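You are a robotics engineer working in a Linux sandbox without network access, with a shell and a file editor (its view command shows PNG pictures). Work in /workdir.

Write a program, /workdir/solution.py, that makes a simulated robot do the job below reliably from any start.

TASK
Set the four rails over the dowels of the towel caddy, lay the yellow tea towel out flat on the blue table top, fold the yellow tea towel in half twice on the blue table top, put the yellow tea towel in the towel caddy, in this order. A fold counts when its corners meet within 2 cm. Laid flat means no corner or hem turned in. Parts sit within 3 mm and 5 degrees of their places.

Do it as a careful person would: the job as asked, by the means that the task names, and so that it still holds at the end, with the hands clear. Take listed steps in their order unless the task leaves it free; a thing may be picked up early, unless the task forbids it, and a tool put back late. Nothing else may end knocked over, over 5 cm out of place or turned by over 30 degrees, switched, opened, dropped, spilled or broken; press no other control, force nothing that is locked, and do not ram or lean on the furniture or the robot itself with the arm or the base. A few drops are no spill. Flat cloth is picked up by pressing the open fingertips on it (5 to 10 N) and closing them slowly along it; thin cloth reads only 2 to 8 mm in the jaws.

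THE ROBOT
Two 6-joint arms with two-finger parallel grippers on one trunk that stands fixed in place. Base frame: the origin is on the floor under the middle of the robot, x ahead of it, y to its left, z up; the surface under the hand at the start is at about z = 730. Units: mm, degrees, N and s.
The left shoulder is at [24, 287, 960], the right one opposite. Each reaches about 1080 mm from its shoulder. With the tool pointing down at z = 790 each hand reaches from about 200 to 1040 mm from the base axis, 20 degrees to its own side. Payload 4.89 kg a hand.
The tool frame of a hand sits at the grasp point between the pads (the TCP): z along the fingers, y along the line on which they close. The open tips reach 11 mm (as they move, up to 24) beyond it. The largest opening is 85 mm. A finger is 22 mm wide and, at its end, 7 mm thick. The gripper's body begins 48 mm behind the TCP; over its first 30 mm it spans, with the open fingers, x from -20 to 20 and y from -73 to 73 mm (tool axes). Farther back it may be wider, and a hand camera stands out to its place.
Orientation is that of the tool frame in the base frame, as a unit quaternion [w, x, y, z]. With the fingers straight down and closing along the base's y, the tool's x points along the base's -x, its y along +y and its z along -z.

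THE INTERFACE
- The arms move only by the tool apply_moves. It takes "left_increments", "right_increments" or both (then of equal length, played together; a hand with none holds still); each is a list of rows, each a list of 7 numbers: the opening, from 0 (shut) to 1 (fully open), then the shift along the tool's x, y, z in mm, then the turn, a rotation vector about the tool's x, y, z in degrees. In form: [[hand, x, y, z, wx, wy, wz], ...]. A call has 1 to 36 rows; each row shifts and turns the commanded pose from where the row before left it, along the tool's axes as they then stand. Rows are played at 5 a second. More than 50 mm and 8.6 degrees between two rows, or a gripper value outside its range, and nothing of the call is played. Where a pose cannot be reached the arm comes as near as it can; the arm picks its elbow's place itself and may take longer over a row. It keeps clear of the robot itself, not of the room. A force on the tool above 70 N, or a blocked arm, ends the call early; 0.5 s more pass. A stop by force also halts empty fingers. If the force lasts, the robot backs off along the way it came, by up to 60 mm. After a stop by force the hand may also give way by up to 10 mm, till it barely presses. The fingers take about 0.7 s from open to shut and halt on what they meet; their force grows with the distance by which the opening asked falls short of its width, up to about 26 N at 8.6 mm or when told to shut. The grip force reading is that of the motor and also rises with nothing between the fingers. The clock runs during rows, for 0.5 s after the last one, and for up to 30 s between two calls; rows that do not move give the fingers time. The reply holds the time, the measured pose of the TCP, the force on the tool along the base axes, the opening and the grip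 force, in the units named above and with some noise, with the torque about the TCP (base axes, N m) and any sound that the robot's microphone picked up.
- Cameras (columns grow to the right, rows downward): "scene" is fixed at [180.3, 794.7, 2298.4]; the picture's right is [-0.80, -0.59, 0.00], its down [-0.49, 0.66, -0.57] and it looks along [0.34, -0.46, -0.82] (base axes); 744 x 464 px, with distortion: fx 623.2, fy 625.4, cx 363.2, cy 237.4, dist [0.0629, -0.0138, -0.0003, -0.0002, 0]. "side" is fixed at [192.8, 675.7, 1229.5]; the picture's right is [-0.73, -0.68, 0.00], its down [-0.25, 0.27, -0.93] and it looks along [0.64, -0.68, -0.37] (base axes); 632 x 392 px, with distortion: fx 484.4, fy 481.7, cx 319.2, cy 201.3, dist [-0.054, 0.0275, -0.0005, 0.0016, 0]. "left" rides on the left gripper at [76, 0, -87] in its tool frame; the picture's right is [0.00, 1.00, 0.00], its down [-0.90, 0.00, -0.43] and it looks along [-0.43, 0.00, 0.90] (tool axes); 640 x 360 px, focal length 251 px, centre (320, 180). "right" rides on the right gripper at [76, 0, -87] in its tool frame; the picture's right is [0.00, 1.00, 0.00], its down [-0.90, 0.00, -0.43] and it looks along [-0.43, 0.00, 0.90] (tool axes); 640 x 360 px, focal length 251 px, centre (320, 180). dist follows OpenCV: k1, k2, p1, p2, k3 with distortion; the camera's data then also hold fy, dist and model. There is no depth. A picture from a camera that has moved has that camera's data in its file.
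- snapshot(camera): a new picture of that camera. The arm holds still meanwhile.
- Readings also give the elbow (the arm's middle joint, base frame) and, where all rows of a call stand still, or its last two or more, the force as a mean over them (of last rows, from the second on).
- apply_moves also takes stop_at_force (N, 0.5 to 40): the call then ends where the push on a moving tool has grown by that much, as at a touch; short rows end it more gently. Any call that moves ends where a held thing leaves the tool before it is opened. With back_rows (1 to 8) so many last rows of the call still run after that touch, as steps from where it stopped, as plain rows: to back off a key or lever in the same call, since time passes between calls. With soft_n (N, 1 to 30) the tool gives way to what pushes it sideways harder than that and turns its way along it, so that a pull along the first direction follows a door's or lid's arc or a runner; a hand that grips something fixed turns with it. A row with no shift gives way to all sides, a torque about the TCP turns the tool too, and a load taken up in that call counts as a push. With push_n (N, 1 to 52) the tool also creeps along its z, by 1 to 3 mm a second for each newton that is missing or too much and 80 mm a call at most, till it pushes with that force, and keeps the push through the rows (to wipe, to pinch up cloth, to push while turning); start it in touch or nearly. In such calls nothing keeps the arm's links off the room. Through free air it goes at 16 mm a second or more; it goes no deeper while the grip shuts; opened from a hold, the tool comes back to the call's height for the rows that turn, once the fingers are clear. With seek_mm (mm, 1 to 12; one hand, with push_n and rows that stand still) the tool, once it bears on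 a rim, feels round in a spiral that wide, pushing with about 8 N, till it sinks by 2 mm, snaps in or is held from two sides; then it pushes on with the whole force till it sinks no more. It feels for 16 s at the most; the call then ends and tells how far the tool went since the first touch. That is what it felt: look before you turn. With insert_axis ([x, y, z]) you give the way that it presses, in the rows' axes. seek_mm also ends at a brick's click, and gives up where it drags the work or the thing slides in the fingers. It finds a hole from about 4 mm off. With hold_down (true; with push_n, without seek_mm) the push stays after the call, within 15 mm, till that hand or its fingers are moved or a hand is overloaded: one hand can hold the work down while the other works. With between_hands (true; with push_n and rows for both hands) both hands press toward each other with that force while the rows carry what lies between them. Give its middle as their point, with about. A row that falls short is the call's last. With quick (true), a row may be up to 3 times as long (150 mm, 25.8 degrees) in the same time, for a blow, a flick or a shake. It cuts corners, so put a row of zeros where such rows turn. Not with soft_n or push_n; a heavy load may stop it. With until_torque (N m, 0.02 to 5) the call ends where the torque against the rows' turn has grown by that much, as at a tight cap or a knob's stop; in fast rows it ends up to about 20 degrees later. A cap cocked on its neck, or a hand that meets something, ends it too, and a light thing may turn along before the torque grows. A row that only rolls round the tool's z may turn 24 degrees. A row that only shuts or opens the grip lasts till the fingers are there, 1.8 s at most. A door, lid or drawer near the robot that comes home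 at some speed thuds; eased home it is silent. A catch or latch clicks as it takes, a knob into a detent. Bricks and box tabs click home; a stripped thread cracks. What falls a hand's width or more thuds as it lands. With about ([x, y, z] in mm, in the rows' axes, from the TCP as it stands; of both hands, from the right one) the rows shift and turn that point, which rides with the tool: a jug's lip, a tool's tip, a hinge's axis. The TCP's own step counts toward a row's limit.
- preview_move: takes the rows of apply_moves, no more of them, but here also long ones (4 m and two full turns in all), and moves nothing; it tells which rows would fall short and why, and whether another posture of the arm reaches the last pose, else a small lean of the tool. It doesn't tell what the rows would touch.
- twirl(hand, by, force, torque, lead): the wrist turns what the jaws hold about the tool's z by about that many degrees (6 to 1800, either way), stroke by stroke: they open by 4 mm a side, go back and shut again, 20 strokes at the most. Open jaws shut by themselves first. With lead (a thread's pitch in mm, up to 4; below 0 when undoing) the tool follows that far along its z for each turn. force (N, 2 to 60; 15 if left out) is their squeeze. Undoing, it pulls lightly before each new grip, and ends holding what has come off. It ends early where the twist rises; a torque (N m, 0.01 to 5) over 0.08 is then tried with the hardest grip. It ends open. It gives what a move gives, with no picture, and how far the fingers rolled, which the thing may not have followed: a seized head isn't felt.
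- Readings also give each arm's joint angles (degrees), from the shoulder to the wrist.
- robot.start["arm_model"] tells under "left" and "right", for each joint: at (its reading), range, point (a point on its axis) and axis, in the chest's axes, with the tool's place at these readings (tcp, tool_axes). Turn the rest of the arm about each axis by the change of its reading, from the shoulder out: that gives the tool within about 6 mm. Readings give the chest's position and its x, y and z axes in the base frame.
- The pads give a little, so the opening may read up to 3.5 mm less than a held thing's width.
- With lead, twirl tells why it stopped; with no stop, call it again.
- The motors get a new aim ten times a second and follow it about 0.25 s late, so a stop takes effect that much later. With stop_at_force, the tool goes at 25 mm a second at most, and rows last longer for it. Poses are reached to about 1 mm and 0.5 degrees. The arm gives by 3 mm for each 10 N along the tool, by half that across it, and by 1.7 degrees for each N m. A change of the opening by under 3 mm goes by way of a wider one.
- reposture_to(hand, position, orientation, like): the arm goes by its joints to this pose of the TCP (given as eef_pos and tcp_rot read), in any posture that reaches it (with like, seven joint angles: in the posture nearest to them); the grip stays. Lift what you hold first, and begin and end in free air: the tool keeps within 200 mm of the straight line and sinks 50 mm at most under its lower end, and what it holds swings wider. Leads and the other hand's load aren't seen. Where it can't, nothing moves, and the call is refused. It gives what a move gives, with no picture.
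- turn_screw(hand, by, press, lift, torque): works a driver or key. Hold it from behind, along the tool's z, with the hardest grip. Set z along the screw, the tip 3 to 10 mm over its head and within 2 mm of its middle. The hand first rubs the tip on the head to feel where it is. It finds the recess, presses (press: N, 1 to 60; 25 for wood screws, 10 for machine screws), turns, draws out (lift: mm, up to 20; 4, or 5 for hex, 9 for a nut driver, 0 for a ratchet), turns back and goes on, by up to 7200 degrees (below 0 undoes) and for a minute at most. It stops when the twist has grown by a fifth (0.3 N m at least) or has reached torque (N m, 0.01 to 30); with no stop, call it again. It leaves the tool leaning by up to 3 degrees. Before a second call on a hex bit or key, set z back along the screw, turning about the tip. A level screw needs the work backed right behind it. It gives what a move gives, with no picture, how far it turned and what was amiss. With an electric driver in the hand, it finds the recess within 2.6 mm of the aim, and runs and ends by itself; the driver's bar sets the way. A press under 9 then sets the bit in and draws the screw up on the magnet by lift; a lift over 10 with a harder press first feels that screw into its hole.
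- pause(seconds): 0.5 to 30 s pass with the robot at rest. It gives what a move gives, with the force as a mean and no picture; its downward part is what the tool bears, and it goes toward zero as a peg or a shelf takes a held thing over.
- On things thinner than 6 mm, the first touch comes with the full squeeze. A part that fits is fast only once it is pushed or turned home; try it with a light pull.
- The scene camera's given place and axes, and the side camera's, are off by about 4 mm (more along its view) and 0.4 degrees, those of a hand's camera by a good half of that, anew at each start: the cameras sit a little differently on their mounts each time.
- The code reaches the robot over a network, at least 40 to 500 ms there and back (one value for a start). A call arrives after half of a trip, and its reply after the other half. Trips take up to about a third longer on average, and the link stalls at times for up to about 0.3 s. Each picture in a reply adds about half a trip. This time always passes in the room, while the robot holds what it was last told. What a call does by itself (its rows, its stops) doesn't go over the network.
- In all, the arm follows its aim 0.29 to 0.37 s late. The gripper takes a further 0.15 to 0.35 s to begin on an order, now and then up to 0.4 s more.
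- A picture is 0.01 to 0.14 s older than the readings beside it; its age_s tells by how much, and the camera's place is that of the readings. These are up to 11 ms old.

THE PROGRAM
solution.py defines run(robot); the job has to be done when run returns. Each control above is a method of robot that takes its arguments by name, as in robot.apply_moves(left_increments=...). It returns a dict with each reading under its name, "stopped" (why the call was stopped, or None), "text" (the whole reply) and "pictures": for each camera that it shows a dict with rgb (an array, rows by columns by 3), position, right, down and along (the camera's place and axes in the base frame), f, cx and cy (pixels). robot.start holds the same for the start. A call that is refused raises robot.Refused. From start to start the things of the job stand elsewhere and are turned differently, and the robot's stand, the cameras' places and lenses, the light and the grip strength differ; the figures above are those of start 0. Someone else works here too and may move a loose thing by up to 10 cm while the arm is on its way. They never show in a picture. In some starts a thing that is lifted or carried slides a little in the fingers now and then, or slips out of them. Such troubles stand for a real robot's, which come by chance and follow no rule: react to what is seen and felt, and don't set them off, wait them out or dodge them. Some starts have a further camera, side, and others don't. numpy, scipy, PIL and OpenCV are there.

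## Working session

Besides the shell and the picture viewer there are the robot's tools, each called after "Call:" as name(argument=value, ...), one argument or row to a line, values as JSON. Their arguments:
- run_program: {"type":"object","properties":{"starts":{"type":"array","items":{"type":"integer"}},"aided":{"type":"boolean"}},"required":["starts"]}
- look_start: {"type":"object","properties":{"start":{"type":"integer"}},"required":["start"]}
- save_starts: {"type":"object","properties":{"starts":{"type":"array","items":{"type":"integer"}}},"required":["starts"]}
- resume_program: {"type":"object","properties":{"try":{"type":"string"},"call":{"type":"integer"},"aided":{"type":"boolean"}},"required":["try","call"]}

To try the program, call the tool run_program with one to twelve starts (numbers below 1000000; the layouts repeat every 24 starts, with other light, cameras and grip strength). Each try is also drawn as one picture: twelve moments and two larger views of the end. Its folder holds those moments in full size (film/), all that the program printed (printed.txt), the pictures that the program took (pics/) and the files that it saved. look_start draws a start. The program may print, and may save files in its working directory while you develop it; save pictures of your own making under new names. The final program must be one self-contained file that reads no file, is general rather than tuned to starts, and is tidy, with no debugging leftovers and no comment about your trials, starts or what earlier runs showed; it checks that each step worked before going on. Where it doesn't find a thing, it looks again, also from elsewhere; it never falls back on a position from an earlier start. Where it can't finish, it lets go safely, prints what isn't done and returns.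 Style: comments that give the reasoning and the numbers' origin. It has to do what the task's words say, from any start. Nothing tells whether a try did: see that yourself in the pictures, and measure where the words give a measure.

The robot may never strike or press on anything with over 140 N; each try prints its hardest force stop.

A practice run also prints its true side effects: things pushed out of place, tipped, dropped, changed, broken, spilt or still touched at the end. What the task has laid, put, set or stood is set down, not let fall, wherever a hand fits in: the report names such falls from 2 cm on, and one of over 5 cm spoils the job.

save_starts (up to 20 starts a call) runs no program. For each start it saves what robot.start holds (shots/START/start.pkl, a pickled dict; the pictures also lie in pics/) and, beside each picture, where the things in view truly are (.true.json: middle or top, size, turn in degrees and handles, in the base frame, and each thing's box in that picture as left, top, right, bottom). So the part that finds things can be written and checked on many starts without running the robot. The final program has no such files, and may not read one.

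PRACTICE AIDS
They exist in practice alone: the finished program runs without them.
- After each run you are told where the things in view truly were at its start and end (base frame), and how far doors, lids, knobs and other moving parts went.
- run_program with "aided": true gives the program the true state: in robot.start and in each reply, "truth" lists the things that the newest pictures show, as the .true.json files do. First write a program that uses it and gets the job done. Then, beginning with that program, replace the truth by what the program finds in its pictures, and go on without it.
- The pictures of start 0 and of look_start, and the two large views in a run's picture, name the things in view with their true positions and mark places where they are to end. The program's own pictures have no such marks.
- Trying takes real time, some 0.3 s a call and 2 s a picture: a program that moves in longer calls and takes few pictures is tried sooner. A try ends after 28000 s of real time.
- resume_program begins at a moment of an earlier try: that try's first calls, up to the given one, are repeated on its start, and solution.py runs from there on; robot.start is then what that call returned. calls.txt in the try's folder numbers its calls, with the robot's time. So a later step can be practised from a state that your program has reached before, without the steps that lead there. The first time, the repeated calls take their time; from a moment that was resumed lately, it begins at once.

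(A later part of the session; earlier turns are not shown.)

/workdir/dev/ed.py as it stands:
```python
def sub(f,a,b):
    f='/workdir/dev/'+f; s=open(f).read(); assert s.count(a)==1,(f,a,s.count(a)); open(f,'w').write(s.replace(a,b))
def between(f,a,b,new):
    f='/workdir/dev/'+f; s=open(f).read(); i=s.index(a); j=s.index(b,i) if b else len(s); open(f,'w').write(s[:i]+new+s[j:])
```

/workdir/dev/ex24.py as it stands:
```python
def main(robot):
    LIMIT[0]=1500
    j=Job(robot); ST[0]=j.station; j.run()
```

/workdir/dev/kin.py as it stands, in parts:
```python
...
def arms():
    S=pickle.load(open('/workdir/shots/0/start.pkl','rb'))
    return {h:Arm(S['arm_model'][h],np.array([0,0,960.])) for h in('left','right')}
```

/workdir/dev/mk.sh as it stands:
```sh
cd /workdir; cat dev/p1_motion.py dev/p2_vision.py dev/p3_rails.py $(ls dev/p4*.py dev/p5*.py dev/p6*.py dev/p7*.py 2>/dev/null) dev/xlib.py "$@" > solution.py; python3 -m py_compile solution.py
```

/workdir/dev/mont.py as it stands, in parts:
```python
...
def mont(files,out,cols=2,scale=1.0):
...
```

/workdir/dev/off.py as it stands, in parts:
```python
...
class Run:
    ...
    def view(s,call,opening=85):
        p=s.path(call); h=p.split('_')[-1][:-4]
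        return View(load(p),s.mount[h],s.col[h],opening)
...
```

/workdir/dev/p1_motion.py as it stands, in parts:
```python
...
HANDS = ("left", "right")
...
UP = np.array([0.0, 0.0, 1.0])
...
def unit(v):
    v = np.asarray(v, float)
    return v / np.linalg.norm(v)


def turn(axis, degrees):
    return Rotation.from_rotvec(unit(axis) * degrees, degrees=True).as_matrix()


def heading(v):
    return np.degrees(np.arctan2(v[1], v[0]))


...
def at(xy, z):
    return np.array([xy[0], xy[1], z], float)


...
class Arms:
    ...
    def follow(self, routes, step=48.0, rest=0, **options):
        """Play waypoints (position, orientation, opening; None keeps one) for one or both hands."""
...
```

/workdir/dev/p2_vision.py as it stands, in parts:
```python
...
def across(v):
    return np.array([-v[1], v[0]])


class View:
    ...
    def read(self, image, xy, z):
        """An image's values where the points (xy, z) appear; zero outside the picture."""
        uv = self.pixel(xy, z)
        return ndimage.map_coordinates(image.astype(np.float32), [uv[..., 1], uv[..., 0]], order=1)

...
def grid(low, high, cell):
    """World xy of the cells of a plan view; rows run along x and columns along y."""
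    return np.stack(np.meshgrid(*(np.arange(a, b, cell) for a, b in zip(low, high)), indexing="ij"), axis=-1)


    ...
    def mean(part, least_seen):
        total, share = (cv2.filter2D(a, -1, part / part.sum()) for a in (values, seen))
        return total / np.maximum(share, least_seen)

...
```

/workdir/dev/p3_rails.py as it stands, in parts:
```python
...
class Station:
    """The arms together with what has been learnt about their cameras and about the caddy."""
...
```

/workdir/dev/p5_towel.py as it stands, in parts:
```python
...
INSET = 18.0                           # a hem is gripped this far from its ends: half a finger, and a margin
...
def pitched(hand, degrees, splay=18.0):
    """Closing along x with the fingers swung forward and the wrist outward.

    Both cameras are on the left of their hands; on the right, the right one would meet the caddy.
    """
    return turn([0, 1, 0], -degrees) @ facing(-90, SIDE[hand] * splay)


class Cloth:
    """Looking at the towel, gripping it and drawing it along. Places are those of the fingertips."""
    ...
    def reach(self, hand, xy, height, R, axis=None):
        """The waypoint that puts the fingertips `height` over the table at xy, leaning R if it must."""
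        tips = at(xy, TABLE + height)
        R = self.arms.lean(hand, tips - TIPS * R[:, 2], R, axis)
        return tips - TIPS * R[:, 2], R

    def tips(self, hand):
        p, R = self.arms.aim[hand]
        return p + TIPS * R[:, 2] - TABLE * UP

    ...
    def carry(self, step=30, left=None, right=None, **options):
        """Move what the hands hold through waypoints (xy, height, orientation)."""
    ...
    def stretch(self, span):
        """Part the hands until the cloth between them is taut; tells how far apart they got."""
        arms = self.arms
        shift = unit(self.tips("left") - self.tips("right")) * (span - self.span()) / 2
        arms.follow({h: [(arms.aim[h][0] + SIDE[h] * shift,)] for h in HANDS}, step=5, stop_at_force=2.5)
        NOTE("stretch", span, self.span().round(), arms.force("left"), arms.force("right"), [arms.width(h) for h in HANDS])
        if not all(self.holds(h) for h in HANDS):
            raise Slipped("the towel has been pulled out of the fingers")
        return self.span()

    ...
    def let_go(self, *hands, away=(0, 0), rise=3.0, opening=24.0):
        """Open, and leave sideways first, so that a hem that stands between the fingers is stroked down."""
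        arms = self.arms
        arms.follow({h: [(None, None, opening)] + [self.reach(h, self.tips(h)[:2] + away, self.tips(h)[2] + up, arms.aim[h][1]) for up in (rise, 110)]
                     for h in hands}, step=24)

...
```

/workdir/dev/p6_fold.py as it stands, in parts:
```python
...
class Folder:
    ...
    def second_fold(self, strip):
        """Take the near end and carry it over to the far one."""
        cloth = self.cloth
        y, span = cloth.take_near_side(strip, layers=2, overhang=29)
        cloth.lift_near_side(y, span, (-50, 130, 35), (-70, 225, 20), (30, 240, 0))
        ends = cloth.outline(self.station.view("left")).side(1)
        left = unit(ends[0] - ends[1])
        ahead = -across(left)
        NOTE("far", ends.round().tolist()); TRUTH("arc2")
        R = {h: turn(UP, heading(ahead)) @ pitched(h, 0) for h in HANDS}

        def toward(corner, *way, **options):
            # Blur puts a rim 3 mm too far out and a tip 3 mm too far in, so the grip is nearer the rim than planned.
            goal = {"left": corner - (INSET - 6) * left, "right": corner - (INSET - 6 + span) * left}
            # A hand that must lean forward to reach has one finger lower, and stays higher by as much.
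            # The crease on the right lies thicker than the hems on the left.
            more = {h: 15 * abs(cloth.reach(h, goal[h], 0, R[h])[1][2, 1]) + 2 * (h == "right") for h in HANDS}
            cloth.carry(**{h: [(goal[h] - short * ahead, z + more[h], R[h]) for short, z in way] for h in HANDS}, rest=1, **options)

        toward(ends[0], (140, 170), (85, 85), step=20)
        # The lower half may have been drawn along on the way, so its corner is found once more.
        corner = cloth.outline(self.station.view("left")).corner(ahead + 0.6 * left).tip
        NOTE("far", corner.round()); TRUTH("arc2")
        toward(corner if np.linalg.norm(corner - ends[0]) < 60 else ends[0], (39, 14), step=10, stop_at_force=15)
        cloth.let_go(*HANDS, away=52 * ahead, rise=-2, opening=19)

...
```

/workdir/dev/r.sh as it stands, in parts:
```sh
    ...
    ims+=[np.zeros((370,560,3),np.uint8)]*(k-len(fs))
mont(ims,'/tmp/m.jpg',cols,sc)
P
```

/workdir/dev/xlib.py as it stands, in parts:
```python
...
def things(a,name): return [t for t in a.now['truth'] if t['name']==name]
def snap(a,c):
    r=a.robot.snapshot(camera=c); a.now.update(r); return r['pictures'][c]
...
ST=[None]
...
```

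```bash
cd /workdir; grep -E "TRUE|STEP|SEEN|CLOSE|FLAT|far|ends|STOWED" runs/058_start80/notes.log | tail -40 | cut -c1-220
```

```text
[177] TRUE hem [[762,150,1149],[762,614,1135],[780,644,828],[795,166,892]] 0.12 1166.0 [260, 464, 309, 482]
[184] SEEN box [744. 398.] 91.6 [496. 324.] area 0.82 slack 55.5 bl 16.4 xmin 578 hem [459, 477, 322, 265] 19
[184] TRUE  [[860,166,742],[865,632,733],[576,638,731],[647,150,737]] 0.83 760.0 [214, 466, 289, 493]
[193] SEEN box [804. 389.] 90.4 [494. 325.] area 0.82 slack 54.1 bl 19.1 xmin 641 hem [458, 493, 318, 258] 24
[193] TRUE  [[911,152,742],[930,612,733],[644,633,731],[700,143,737]] 0.81 760.0 [211, 460, 287, 493]
[200] ends {'left': 632, 'right': 136}
[200] TRUE edge [[797,135,757],[854,596,733],[579,631,714],[572,142,734]] 0.81 761.0 [226, 465, 278, 489]
[206] TRUE hung [[582,138,753],[565,620,770],[559,623,1117],[558,151,1106]] 0.14 1117.0 [354, 483, 347, 472]
[212] SEEN box [732. 392.] 90.0 [500. 315.] area 0.85 slack 15.9 bl 13.8 xmin 575 hem [482, 477, 314, 293] 11
[212] TRUE  [[579,146,675],[586,630,691],[891,633,731],[881,148,731]] 0.88 739.0 [307, 484, 308, 485]
[221] SEEN box [779. 388.] 88.7 [501. 362.] area 1.0 slack 15.6 bl 8.5 xmin 596 hem [486, 488, 348, 357] 6
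[221] TRUE  [[598,143,731],[616,632,731],[964,632,731],[954,142,731]] 1.0 739.0 [356, 489, 348, 490]
[221] FLAT 475.0
[221] STEP first_fold
[239] SEEN box [716. 386.] 90.0 [506. 182.] area 0.51 slack 6.7 bl 4.2 xmin 626 hem [502, 495, 176, 180] 3
[239] TRUE  [[628,139,734],[629,626,733],[631,637,731],[634,141,733]] 0.5 743.0 [6, 487, 11, 496]
[248] SEEN box [850. 287.] 1.6 [498. 183.] area 0.5 slack 11.5 bl 6.5 xmin 600 hem [167, 182, 495, 495] 2
[248] TRUE  [[599,371,734],[1081,379,733],[1092,378,731],[602,365,733]] 0.5 742.0 [7, 482, 11, 490]
[248] STEP second_fold
[254] ends {'left': 371, 'right': 193}
[254] TRUE edge [[560,371,726],[1047,369,733],[1058,368,731],[563,366,725]] 0.52 741.0 [6, 487, 11, 495]
[260] far [[873.0, 377.0], [879.0, 204.0]]
[260] TRUE arc2 [[617,365,991],[861,380,733],[873,378,731],[616,361,988]] 0.29 991.0 [5, 355, 12, 364]
[262] far [873. 378.]
[262] TRUE arc2 [[790,374,834],[861,380,733],[873,378,731],[789,370,831]] 0.27 841.0 [5, 124, 12, 131]
[268] SEEN box [779. 297.] 176.7 [252. 186.] area 0.25 slack 7.9 bl 3.4 xmin 651 hem [176, 182, 248, 245] 3
[268] TRUE  [[909,381,735],[887,382,734],[894,379,731],[906,380,736]] 0.26 755.0 [3, 22, 8, 13]
[270] CLOSE left
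[270] TRUE close [[909,381,735],[887,382,734],[894,379,731],[906,380,736]] 0.26 755.0 [3, 22, 8, 13]
[286] SEEN box [739. 240.] 178.5 [257. 190.] area 0.26 slack 7.8 bl 6.7 xmin 609 hem [181, 177, 248, 254] 2
[286] TRUE  [[611,155,734],[633,155,733],[624,158,731],[614,158,736]] 0.26 754.0 [5, 22, 10, 11]
[286] STEP stow
[292] ends {'left': 335, 'right': 155}
[292] TRUE edge [[560,157,730],[581,158,733],[573,160,731],[563,160,732]] 0.26 754.0 [5, 21, 8, 10]
[300] TRUE down [[868,-109,783],[868,-109,761],[868,-107,766],[870,-106,782]] 0.23 783.0 [4, 22, 5, 16]
[306] SEEN box [783. -26.] 4.7 [250. 186.] area 0.23 slack 30.5 bl 23.9 xmin 655 hem [147, 179, 216, 244] 5
[306] TRUE  [[910,-110,745],[888,-110,753],[888,-106,757],[910,-110,743]] 0.26 769.0 [2, 23, 6, 26]
[306] STOWED -5.5
[308] CLOSE right
[308] TRUE close [[910,-110,745],[888,-110,753],[888,-106,757],[910,-110,743]] 0.26 769.0 [2, 23, 6, 26]
```

```bash
cd /workdir; cat dev/state.py; cat dev/ex29.py; cat /tmp/st2.py; python3 /tmp/st2.py 058 055 052 | cut -c1-200
```

```text
import sys,re
d,call=sys.argv[1],int(sys.argv[2]); m={}; cad=None
for l in open('runs/%s/notes.log'%d):
    if int(l[1:l.index(']')])>call: break
    g=re.findall(r'\[([^\]]*)\]',l)
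    if ' CAL ' in l: m[l.split()[2]]=[float(v) for v in g[2].split()]; cad=[float(v) for v in g[1].split()]
    if 'byrails' in l and len(g)>1: cad=[float(v) for v in g[1].split()]
print("""def restore(robot):
    st=Station(robot); ST[0]=st; st.mount={h:np.array(v) for h,v in %r.items()}; st.caddy=np.array(%r); st.railed={0,1,2,3}
    return st"""%(m,cad))
def T(a,tag,cam='scene'):
    snap(a,cam); t=things(a,'yellow tea towel')
    if not t: return print(tag,'unseen')
    t=t[0]; C=np.array(t['own_corners']); i=np.argsort(-C[:,1]); L=C[sorted(i[:2])]; R=C[sorted(i[2:])[::-1]]
    print(tag,'L',L[0],L[1]-L[0],'R',R[0],R[1]-R[0],'top',t['top_z'],[a.width(h) for h in HANDS],[float(a.force(h)[1]) for h in HANDS])
def first(cloth,flat,slack=4,taut=False,opening=52,inset=14):
    a=cloth.arms
    far, near = flat.side(1), flat.side(-1)
    middles = (far + near) / 2
    left = unit(middles[0] - middles[1])
    grip = {h: m - inset * SIDE[h] * left for h, m in zip(HANDS, middles)}
    for h in HANDS:
        cloth.pinch(h, grip[h], heading(-left), opening=opening)
    span, (x, y) = np.linalg.norm(grip["left"] - grip["right"]) - slack, middles.mean(0)
    R = {h: pitched(h, 0, splay=0) for h in HANDS}
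    cloth.abreast(y, span, R, (x - cloth.near, 40), (x - cloth.near, 185))
    T(a,'lifted'); SNAP('left')
    if taut:
        s=cloth.stretch(span+25); print('stretched',span,s); span=s-taut; T(a,'taut')
    hang=STRIP[1]; end=hang+12; y=cloth.lane
    cloth.abreast(y,span,R,(-28,hang+15),step=20); T(a,'edge'); SNAP()
    cloth.abreast(y,span,R,(-28,hang-85),step=20); T(a,'low')
    cloth.abreast(y,span,R,(0.37*hang,0.5*hang),step=20); T(a,'half'); SNAP()
    cloth.abreast(y,span,R,(end,16),step=20); T(a,'down'); SNAP()
    cloth.let_go(*HANDS, away=(30, 0), opening=20); T(a,'free')
    o=cloth.survey()
def main(robot):
    st=restore(robot); c=Cloth(st); flat=c.survey(); T(st.arms,'flat')
    first(c,flat,taut=0.01)
import sys,glob,re,json,numpy as np
np.set_printoptions(suppress=True,linewidth=220)
rows=[]
for d in sorted(sum([glob.glob('runs/%s_*'%a) for a in sys.argv[1:]],[])):
    L=open(d+'/notes.log').read().split('\n')
    for i,l in enumerate(L):
        if 'STEP second_fold' not in l: continue
        S=L[i:i+16]
        def TR(tag): return [np.array(json.loads(re.search(r'\[\[.*\]\]',x)[0])) for x in S if ' TRUE '+tag+' [[' in x]
        try:
            E=TR('edge')[0]; A=TR('arc2')[-1]; F=TR('')[0]
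            tip=np.array(re.findall(r'far \[ *([\d.]+) +([\d.]+) *\]',' '.join(S))[0],float)
            ends=[float(v) for v in re.findall(r"ends \{'left': (\d+), 'right': (\d+)",' '.join(S))[0]]
        except Exception as e: continue
        if any('TROUBLE' in x for x in S[:10]): continue
        up=E[:,0]<700; low=~up
        over=np.hypot(585-E[up,0],np.maximum(732-E[up,2],0))
        res=(F[up].mean(0)-F[low].mean(0))[:2]
        rows.append(np.r_[over.mean(),tip-A[low].mean(0)[:2],ends[0]-E[up,1].mean(),res,(F[low]-A[low]).mean(0)[:2],F[up].mean(0)[:2]-tip, E[low,0].mean()])
        print(d[5:],'over',over.round(),'tip-low',(tip-A[low].mean(0)[:2]),'rim-up',ends[0]-E[up,1].mean(),'res',res,'lowmoved',(F[low]-A[low]).mean(0)[:2],'up-tip',F[up].mean(0)[:2]-tip,'far',E[low,0].mean())
R=np.array(rows); print(R.mean(0).round(1)); print(R.std(0).round(1)); print(np.corrcoef(R.T)[4].round(2))
052_start61 over [18. 15.] tip-low [ 5.  -0.5] rim-up 4.5 res [-3.  -4.5] lowmoved [11. -4.] up-tip [ 3. -8.] far 1059.0
052_start62 over [20. 17.] tip-low [ 1. -2.] rim-up 0.5 res [-5.5 -4.5] lowmoved [0.5 0. ] up-tip [-6.  -2.5] far 1060.0
052_start63 over [18. 16.] tip-low [ 1.5 -1. ] rim-up 1.5 res [ 2. -5.] lowmoved [17.5 -2.5] up-tip [18.  -6.5] far 1060.5
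052_start64 over [21. 21.] tip-low [3.5 0. ] rim-up -1.0 res [ 7.5 -4. ] lowmoved [9.5 1. ] up-tip [13.5 -3. ] far 1054.5
052_start66 over [21. 20.] tip-low [5.  0.5] rim-up 2.5 res [ 6. -1.] lowmoved [10.5 -3.5] up-tip [11.5 -5. ] far 1054.0
052_start67 over [20. 11.] tip-low [ 6.  -0.5] rim-up 4.5 res [ 9.5 -8.5] lowmoved [2.5 4.5] up-tip [ 6.  -3.5] far 1057.5
052_start68 over [18. 17.] tip-low [4.  0.5] rim-up 4.0 res [ 1.5 -7. ] lowmoved [2. 1.] up-tip [-0.5 -6.5] far 1061.0
052_start70 over [13. 19.] tip-low [ 0.5 -1. ] rim-up 2.5 res [-6.5 -5.5] lowmoved [-4.5  1.5] up-tip [-11.5  -3. ] far 1061.0
052_start73 over [25. 17.] tip-low [4.  0.5] rim-up 4.0 res [ 6. -8.] lowmoved [2.5 1.5] up-tip [ 4.5 -7. ] far 1053.0
052_start74 over [20. 15.] tip-low [ 6.5 -1.5] rim-up 1.5 res [ 2. -6.] lowmoved [7. 2.] up-tip [ 2.5 -2.5] far 1061.0
052_start77 over [22. 20.] tip-low [-3.  2.] rim-up 3.5 res [-12.5  -5.5] lowmoved [0.  2.5] up-tip [-9.5 -5. ] far 1056.5
055_start61 over [24. 22.] tip-low [4.5 2.5] rim-up 4.0 res [7. 0.] lowmoved [2.5 7.5] up-tip [5. 5.] far 1052.0
055_start65 over [30. 25.] tip-low [-0.5  1. ] rim-up 4.0 res [-2.5 -0.5] lowmoved [1. 0.] up-tip [-1.  -1.5] far 1051.5
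055_start66 over [23. 14.] tip-low [ 4.5 -3.5] rim-up 2.0 res [-13.5   4. ] lowmoved [19.5 -6.5] up-tip [1.5 1. ] far 1059.0
055_start67 over [23. 22.] tip-low [ 0.5 -1.5] rim-up 4.5 res [-1.5 -1.5] lowmoved [0. 4.] up-tip [-2.  4.] far 1051.5
055_start69 over [34. 31.] tip-low [ 2.  -2.5] rim-up 4.0 res [-2.  1.] lowmoved [ 1. -1.] up-tip [-3.   2.5] far 1045.0
055_start71 over [25. 17.] tip-low [ 4.5 -2. ] rim-up 3.5 res [-4.  -0.5] lowmoved [ 1.5 -0.5] up-tip [-7.  1.] far 1055.0
055_start72 over [29. 27.] tip-low [ 2. -1.] rim-up 3.0 res [-6.5  0. ] lowmoved [ 9.5 -2. ] up-tip [ 1. -1.] far 1049.0
055_start73 over [29. 18.] tip-low [ 6.5 -3.5] rim-up 2.5 res [-3.  0.] lowmoved [ 3.5 -2. ] up-tip [-6.   1.5] far 1052.0
055_start76 over [26. 15.] tip-low [ 2.  -0.5] rim-up 3.0 res [-5.   3.5] lowmoved [ 1. -1.] up-tip [-6.  3.] far 1055.0
055_start78 over [29. 23.] tip-low [ 0.5 -2. ] rim-up 2.5 res [ 1.  -4.5] lowmoved [12.  7.] up-tip [12.5  4.5] far 1047.5
055_start79 over [25. 21.] tip-low [ 4.5 -5. ] rim-up 2.5 res [ 16.5 -13.5] lowmoved [2.5 9. ] up-tip [14.5  0.5] far 1053.5
058_start63 over [30. 21.] tip-low [1. 0.] rim-up 3.0 res [-6.5  2. ] lowmoved [2. 0.] up-tip [-5.5  2. ] far 1052.0
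058_start66 over [25. 25.] tip-low [ 6.  -0.5] rim-up 0.5 res [6.5 5.5] lowmoved [35.5 -3. ] up-tip [36.  3.] far 1053.5
058_start79 over [26. 26.] tip-low [ 0.  -1.5] rim-up 2.0 res [-4.   0.5] lowmoved [-0.5  0.5] up-tip [-4.5  2.5] far 1051.5
058_start80 over [26. 23.] tip-low [ 6. -1.] rim-up 2.5 res [17.  0.] lowmoved [23.5  1.5] up-tip [34.5  2.5] far 1052.5
058_start82 over [29. 28.] tip-low [ 6. -3.] rim-up 3.0 res [ 8.5 -3.5] lowmoved [20.5 -1. ] up-tip [23.  -1.5] far 1047.5
058_start83 over [26. 26.] tip-low [0. 0.] rim-up 5.0 res [-5.5 -2. ] lowmoved [-1.5  0. ] up-tip [-7. -2.] far 1052.5
058_start85 over [27. 13.] tip-low [ 2. -2.] rim-up 1.5 res [-5.5  3. ] lowmoved [ 3.5 -1. ] up-tip [-4.  4.] far 1057.0
058_start86 over [22. 23.] tip-low [1.5 0.5] rim-up 1.5 res [-5.5  3.5] lowmoved [ 3. -1.] up-tip [-4.  2.] far 1053.5
058_start91 over [25. 24.] tip-low [ 5.5 -4. ] rim-up 4.0 res [ 5.  -6.5] lowmoved [0.5 0.5] up-tip [ 0. -2.] far 1055.5
058_start92 over [31. 28.] tip-low [0. 1.] rim-up 1.5 res [4.5 4. ] lowmoved [32.  1.] up-tip [36.5  4. ] far 1048.0
058_start94 over [26. 23.] tip-low [ 1.  -2.5] rim-up 1.0 res [0.  3.5] lowmoved [36. -4.] up-tip [35.  2.] far 1056.0
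[  22.6    2.8   -1.     2.7    0.2   -1.9    8.1    0.4    5.5   -0.5 1054.2]
[ 4.1  2.5  1.7  1.4  7.1  4.4 10.7  3.3 13.7  3.7  4.2]
[ 0.1   0.56 -0.09 -0.07  1.   -0.37  0.31  0.44  0.66 -0.01 -0.19]
```

```bash
cd /workdir; for s in 80 66 94 82 92; do grep -E "far \[ *[0-9]" runs/058_start$s/notes.log | tail -1; done; grep -E "^ *(260|261|262|263|264|265) " runs/058_start80/calls.txt | cut -c1-150
cat > dev/ex30.py <<'EOF'
def T(a,tag):
    snap(a,'scene'); t=things(a,'yellow tea towel')[0]; C=np.array(t['own_corners']); return C,t['top_z']
def main(robot):
    st=Station(robot); ST[0]=st; a=st.arms
    cloth=Cloth.__new__(Cloth); cloth.station=st; cloth.arms=a
    C,_=T(a,''); up=C[:,2]>780; low=C[~up]; corner=low[low[:,0].argmax(),:2]
    d=(cloth.tips('left')-cloth.tips('right'))[:2]; left=unit(d); span=np.linalg.norm(d); ahead=-across(left)
    R = {h: turn(UP, heading(ahead)) @ pitched(h, 0) for h in HANDS}
    def toward(corner, *way, **options):
        goal = {"left": corner - (INSET - 6) * left, "right": corner - (INSET - 6 + span) * left}
        more = {h: 15 * abs(cloth.reach(h, goal[h], 0, R[h])[1][2, 1]) + 2 * (h == "right") for h in HANDS}
        cloth.carry(**{h: [(goal[h] - short * ahead, z + more[h], R[h]) for short, z in way] for h in HANDS}, rest=1, **options)
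    def rep(tag):
        C,tz=T(a,''); print(tag,'up',(C[up]-at(corner,730)).round().tolist(),'low',(C[~up]-at(corner,730)).round().tolist(),'top',tz,'tips',[(cloth.tips(h)-at(corner,0)).round().tolist() for h in HANDS]); snap(a,'left')
    toward(corner, (V[0], V[1]), step=10, stop_at_force=15); rep('down')
    a.follow({h:[(None,None,V[2])] for h in HANDS}); rep('open')
    for dx,dz in V[3]:
        a.follow({h:[cloth.reach(h,cloth.tips(h)[:2]+dx*ahead,cloth.tips(h)[2]+dz,a.aim[h][1])] for h in HANDS},step=24); rep('stroke')
    a.follow({h:[cloth.reach(h,cloth.tips(h)[:2],110,a.aim[h][1])] for h in HANDS},step=24); rep('free')
V=(39,14,19,[(17,-0.7),(17,-0.7),(18,-0.6)])
EOF
sh dev/mk.sh dev/ex30.py
```

```text
[262] far [873. 378.]
[259] far [866. 364.]
[269] far [865. 376.]
[278] far [860. 352.]
[271] far [866. 258.]
260 586.9 s snapshot
261 591.2 s apply_moves
262 591.5 s snapshot
263 596.7 s apply_moves
264 599.9 s apply_moves
265 601.3 s apply_moves
```

Call:
resume_program(
  try="058_start80",
  call=262,
  aided=true,
)

```text
start 80: the program ran to its end; ended at 611 s after 19 calls; force stops 0; side effects: none; picture: runs/059_start80/film.png
truly, at the start (base frame, mm): caddy rail middle [827.0, -186.0, 750.0], turned 1.0 degrees; caddy rail middle [795.0, -247.0, 750.0], turned -4.0 degrees; caddy rail middle [730.0, -318.0, 750.0], turned 1.0 degrees; caddy rail middle [789.0, -458.0, 750.0], turned -15.0 degrees; yellow tea towel middle [732.0, 377.0, 753.0], its own corners [[800.0, 449.0, 731.0], [814.0, 323.0, 732.0], [761.0, 324.0, 798.0], [709.0, 472.0, 732.0]], 21% lying open; blue table top top [860.0, 110.0, 730.0], turned -90.0 degrees; towel caddy top [785.0, -25.0, 742.0], turned -90.0 degrees; towel caddy middle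 [785.0, -25.0, 743.0], turned -90.0 degrees; caddy leaflet middle [1048.0, -140.0, 870.0], turned -91.0 degrees
truly, at the end (base frame, mm): caddy rail middle [936.0, -25.0, 762.0], turned 90.0 degrees; caddy rail middle [636.0, -24.0, 762.0], turned 90.0 degrees; caddy rail middle [786.0, 91.0, 762.0], turned 0.0 degrees; caddy rail middle [785.0, -141.0, 762.0], turned 0.0 degrees; yellow tea towel middle [779.0, 309.0, 734.0], its own corners [[910.0, 379.0, 736.0], [895.0, 381.0, 734.0], [903.0, 377.0, 731.0], [907.0, 378.0, 737.0]], 26% lying open; blue table top top [860.0, 110.0, 730.0], turned -90.0 degrees; towel caddy top [785.0, -25.0, 742.0], turned -90.0 degrees; towel caddy middle [785.0, -25.0, 743.0], turned -90.0 degrees; caddy leaflet middle [1048.0, -140.0, 870.0], turned -91.0 degrees
down up [[-39.0, 0.0, 38.0], [-40.0, -4.0, 35.0]] low [[-13.0, 4.0, 6.0], [-4.0, 2.0, 1.0]] top 772.0 tips [[-39.0, -14.0, 14.0], [-35.0, -153.0, 24.0]]
open up [[-33.0, -1.0, 40.0], [-34.0, -4.0, 41.0]] low [[-12.0, 4.0, 4.0], [-4.0, 2.0, 1.0]] top 771.0 tips [[-39.0, -14.0, 14.0], [-35.0, -153.0, 24.0]]
stroke up [[-15.0, -5.0, 35.0], [-16.0, -7.0, 37.0]] low [[-10.0, 3.0, 4.0], [-1.0, 2.0, 1.0]] top 767.0 tips [[-22.0, -13.0, 14.0], [-18.0, -152.0, 23.0]]
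stroke up [[2.0, -4.0, 35.0], [2.0, -6.0, 36.0]] low [[5.0, 3.0, 5.0], [13.0, 1.0, 1.0]] top 766.0 tips [[-5.0, -13.0, 13.0], [-1.0, -152.0, 22.0]]
stroke up [[21.0, -3.0, 34.0], [20.0, -5.0, 35.0]] low [[22.0, 2.0, 5.0], [30.0, -1.0, 1.0]] top 765.0 tips [[13.0, -12.0, 12.0], [17.0, -151.0, 22.0]]
free up [[37.0, 1.0, 6.0], [34.0, 0.0, 7.0]] low [[22.0, 3.0, 4.0], [30.0, -1.0, 1.0]] top 756.0 tips [[13.0, -12.0, 110.0], [17.0, -151.0, 110.0]]
```

```bash
cd /workdir; python3 - <<'EOF'
s=open('dev/ex30.py').read()
i=s.index("    a.follow({h:[(None,None,V[2])]")
s=s[:i]+'''    for leg in V[2]:
        routes={h:[] for h in HANDS}; X=Zz=0
        for dx,dz,w in leg:
            X+=dx; Zz+=dz
            for h in HANDS: routes[h].append((*cloth.reach(h,cloth.tips(h)[:2]+X*ahead,cloth.tips(h)[2]+Zz,a.aim[h][1]),w))
        a.follow(routes,step=24); rep('leg')
V=(39,14,[[(0,0,19),(12,8,19),(40,0,19)],[(0,90,19)]])
'''
s=s.replace(",'tips',[(cloth.tips(h)-at(corner,0)).round().tolist() for h in HANDS]","")
open('dev/ex30.py','w').write(s)
EOF
sh dev/mk.sh dev/ex30.py; ls runs/059_start80/pics | head -20
```

```text
308_left.json
308_left.png
309_scene.json
309_scene.png
311_scene.json
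311_scene.png
312_left.json
312_left.png
314_scene.json
314_scene.png
315_left.json
315_left.png
317_scene.json
317_scene.png
318_left.json
318_left.png
320_scene.json
320_scene.png
321_left.json
321_left.png
```

Call:
resume_program(
  try="058_start80",
  call=262,
  aided=true,
)

```text
start 80: the program ran to its end; ended at 604 s after 10 calls; force stops 0; side effects: none; picture: runs/060_start80/film.png
truly, at the start (base frame, mm): caddy rail middle [827.0, -186.0, 750.0], turned 1.0 degrees; caddy rail middle [795.0, -247.0, 750.0], turned -4.0 degrees; caddy rail middle [730.0, -318.0, 750.0], turned 1.0 degrees; caddy rail middle [789.0, -458.0, 750.0], turned -15.0 degrees; yellow tea towel middle [732.0, 377.0, 753.0], its own corners [[800.0, 449.0, 731.0], [814.0, 323.0, 732.0], [761.0, 324.0, 798.0], [709.0, 472.0, 732.0]], 21% lying open; blue table top top [860.0, 110.0, 730.0], turned -90.0 degrees; towel caddy top [785.0, -25.0, 742.0], turned -90.0 degrees; towel caddy middle [785.0, -25.0, 743.0], turned -90.0 degrees; caddy leaflet middle [1048.0, -140.0, 870.0], turned -91.0 degrees
truly, at the end (base frame, mm): caddy rail middle [936.0, -25.0, 762.0], turned 90.0 degrees; caddy rail middle [636.0, -24.0, 762.0], turned 90.0 degrees; caddy rail middle [786.0, 91.0, 762.0], turned 0.0 degrees; caddy rail middle [785.0, -141.0, 762.0], turned 0.0 degrees; yellow tea towel middle [755.0, 295.0, 734.0], its own corners [[874.0, 380.0, 738.0], [863.0, 382.0, 734.0], [871.0, 380.0, 731.0], [873.0, 378.0, 739.0]], 27% lying open; blue table top top [860.0, 110.0, 730.0], turned -90.0 degrees; towel caddy top [785.0, -25.0, 742.0], turned -90.0 degrees; towel caddy middle [785.0, -25.0, 743.0], turned -90.0 degrees; caddy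 leaflet middle [1048.0, -140.0, 870.0], turned -91.0 degrees
down up [[-39.0, -1.0, 38.0], [-40.0, -4.0, 35.0]] low [[-12.0, 3.0, 6.0], [-3.0, 2.0, 1.0]] top 773.0
leg up [[1.0, 2.0, 8.0], [0.0, 0.0, 9.0]] low [[-10.0, 4.0, 4.0], [-2.0, 2.0, 1.0]] top 756.0
leg up [[1.0, 2.0, 8.0], [0.0, 0.0, 9.0]] low [[-10.0, 4.0, 4.0], [-2.0, 2.0, 1.0]] top 756.0
```

```bash
cd /workdir; sed -i 's/^V=.*/V=(39,14,[[(0,0,19),(12,4,19),(40,0,19)],[(0,90,19)]])/' dev/ex30.py; sh dev/mk.sh dev/ex30.py
```

```text
(no output)
```

Call:
resume_program(
  try="058_start80",
  call=262,
  aided=true,
)

```text
start 80: the program ran to its end; ended at 604 s after 10 calls; force stops 0; side effects: none; picture: runs/061_start80/film.png
truly, at the start (base frame, mm): caddy rail middle [827.0, -186.0, 750.0], turned 1.0 degrees; caddy rail middle [795.0, -247.0, 750.0], turned -4.0 degrees; caddy rail middle [730.0, -318.0, 750.0], turned 1.0 degrees; caddy rail middle [789.0, -458.0, 750.0], turned -15.0 degrees; yellow tea towel middle [732.0, 377.0, 753.0], its own corners [[800.0, 449.0, 731.0], [814.0, 323.0, 732.0], [761.0, 324.0, 798.0], [709.0, 472.0, 732.0]], 21% lying open; blue table top top [860.0, 110.0, 730.0], turned -90.0 degrees; towel caddy top [785.0, -25.0, 742.0], turned -90.0 degrees; towel caddy middle [785.0, -25.0, 743.0], turned -90.0 degrees; caddy leaflet middle [1048.0, -140.0, 870.0], turned -91.0 degrees
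truly, at the end (base frame, mm): caddy rail middle [936.0, -25.0, 762.0], turned 90.0 degrees; caddy rail middle [636.0, -24.0, 762.0], turned 90.0 degrees; caddy rail middle [786.0, 91.0, 762.0], turned 0.0 degrees; caddy rail middle [785.0, -141.0, 762.0], turned 0.0 degrees; yellow tea towel middle [755.0, 296.0, 734.0], its own corners [[873.0, 380.0, 736.0], [863.0, 383.0, 734.0], [871.0, 381.0, 731.0], [877.0, 377.0, 736.0]], 27% lying open; blue table top top [860.0, 110.0, 730.0], turned -90.0 degrees; towel caddy top [785.0, -25.0, 742.0], turned -90.0 degrees; towel caddy middle [785.0, -25.0, 743.0], turned -90.0 degrees; caddy leaflet middle [1048.0, -140.0, 870.0], turned -91.0 degrees
down up [[-39.0, -1.0, 38.0], [-40.0, -4.0, 35.0]] low [[-13.0, 4.0, 6.0], [-4.0, 2.0, 1.0]] top 772.0
leg up [[0.0, 2.0, 6.0], [4.0, -1.0, 6.0]] low [[-10.0, 5.0, 4.0], [-2.0, 3.0, 1.0]] top 756.0
leg up [[0.0, 2.0, 6.0], [4.0, -1.0, 6.0]] low [[-10.0, 5.0, 4.0], [-2.0, 3.0, 1.0]] top 756.0
```

```bash
cd /workdir; python3 - <<'EOF'
exec(open('dev/ed.py').read())
sub('p5_towel.py','''        arms = self.arms
        arms.follow({h: [(None, None, opening)] + [self.reach(h, self.tips(h)[:2] + away, self.tips(h)[2] + up, arms.aim[h][1]) for up in (rise, 110)]
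                     for h in hands}, step=24)
''','''        way = [at(np.divide(away, 4), rise), at(away, rise), at(away, 110)]
        self.arms.follow({h: [(None, None, opening)] + [self.reach(h, p[:2], p[2], self.arms.aim[h][1]) for p in self.tips(h) + way]
                          for h in hands}, step=24)
''')
sub('p6_fold.py','(39, 14), step=10','(41, 14), step=10')
sub('p6_fold.py','''        cloth.let_go(*HANDS, away=52 * ahead, rise=-2, opening=19)''','''        # A stroke any lower would jam on the standing hems and drag them along.
        cloth.let_go(*HANDS, away=52 * ahead, rise=5.5, opening=19)''')
EOF
cat > /tmp/cl.py <<'EOF'
exec(open('/workdir/dev/off.py').read())
ims=[]
for d in sorted(glob.glob('/workdir/runs/058_*')):
    r=Run(d)
    for i,l in enumerate(r.notes):
        if 'CLOSE '+sys.argv[1] in l:
            v=r.view(int(l[1:l.index(']')])); 
            try: C=np.array(json.loads(re.search(r'\[\[.*\]\]',r.notes[i+1])[0]),float)
            except Exception: continue
            m=C.mean(0)[:2]+([-120,-90] if sys.argv[1]=='left' else [-120,90]); z=C[:,2].max()
            plan=grid(m-[150,130],m+[150,130],0.8)
            img=np.ascontiguousarray(np.stack([v.read(v.rgb[...,k],plan,z) for k in (2,1,0)],-1).astype(np.uint8)[::-1,::-1])
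            cv2.putText(img,d[-2:]+' %d'%max(np.linalg.norm(a-b) for a in C for b in C),(5,370),0,0.6,(0,0,255),2)
            ims.append(img)
mont(ims,'/tmp/m.jpg',4,1)
EOF
python3 /tmp/cl.py left
```

```text
(no output)
```

View /tmp/m.jpg

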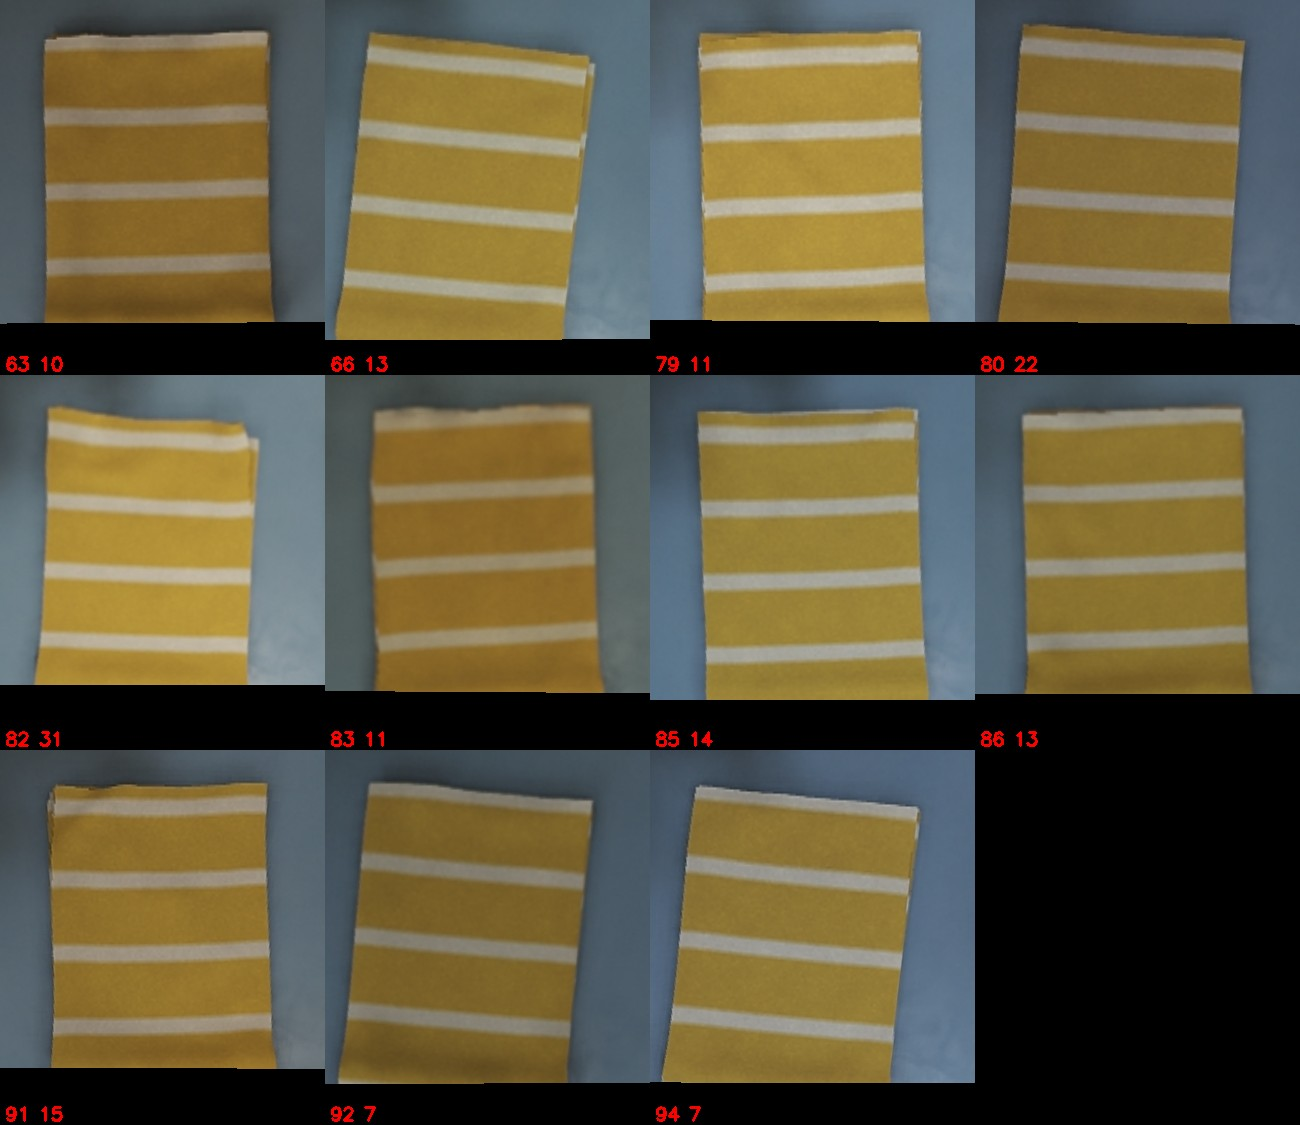

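```bash
cd /workdir; python3 /tmp/cl.py right; sh dev/mk.sh dev/ex24.py
```

```text
(no output)
```

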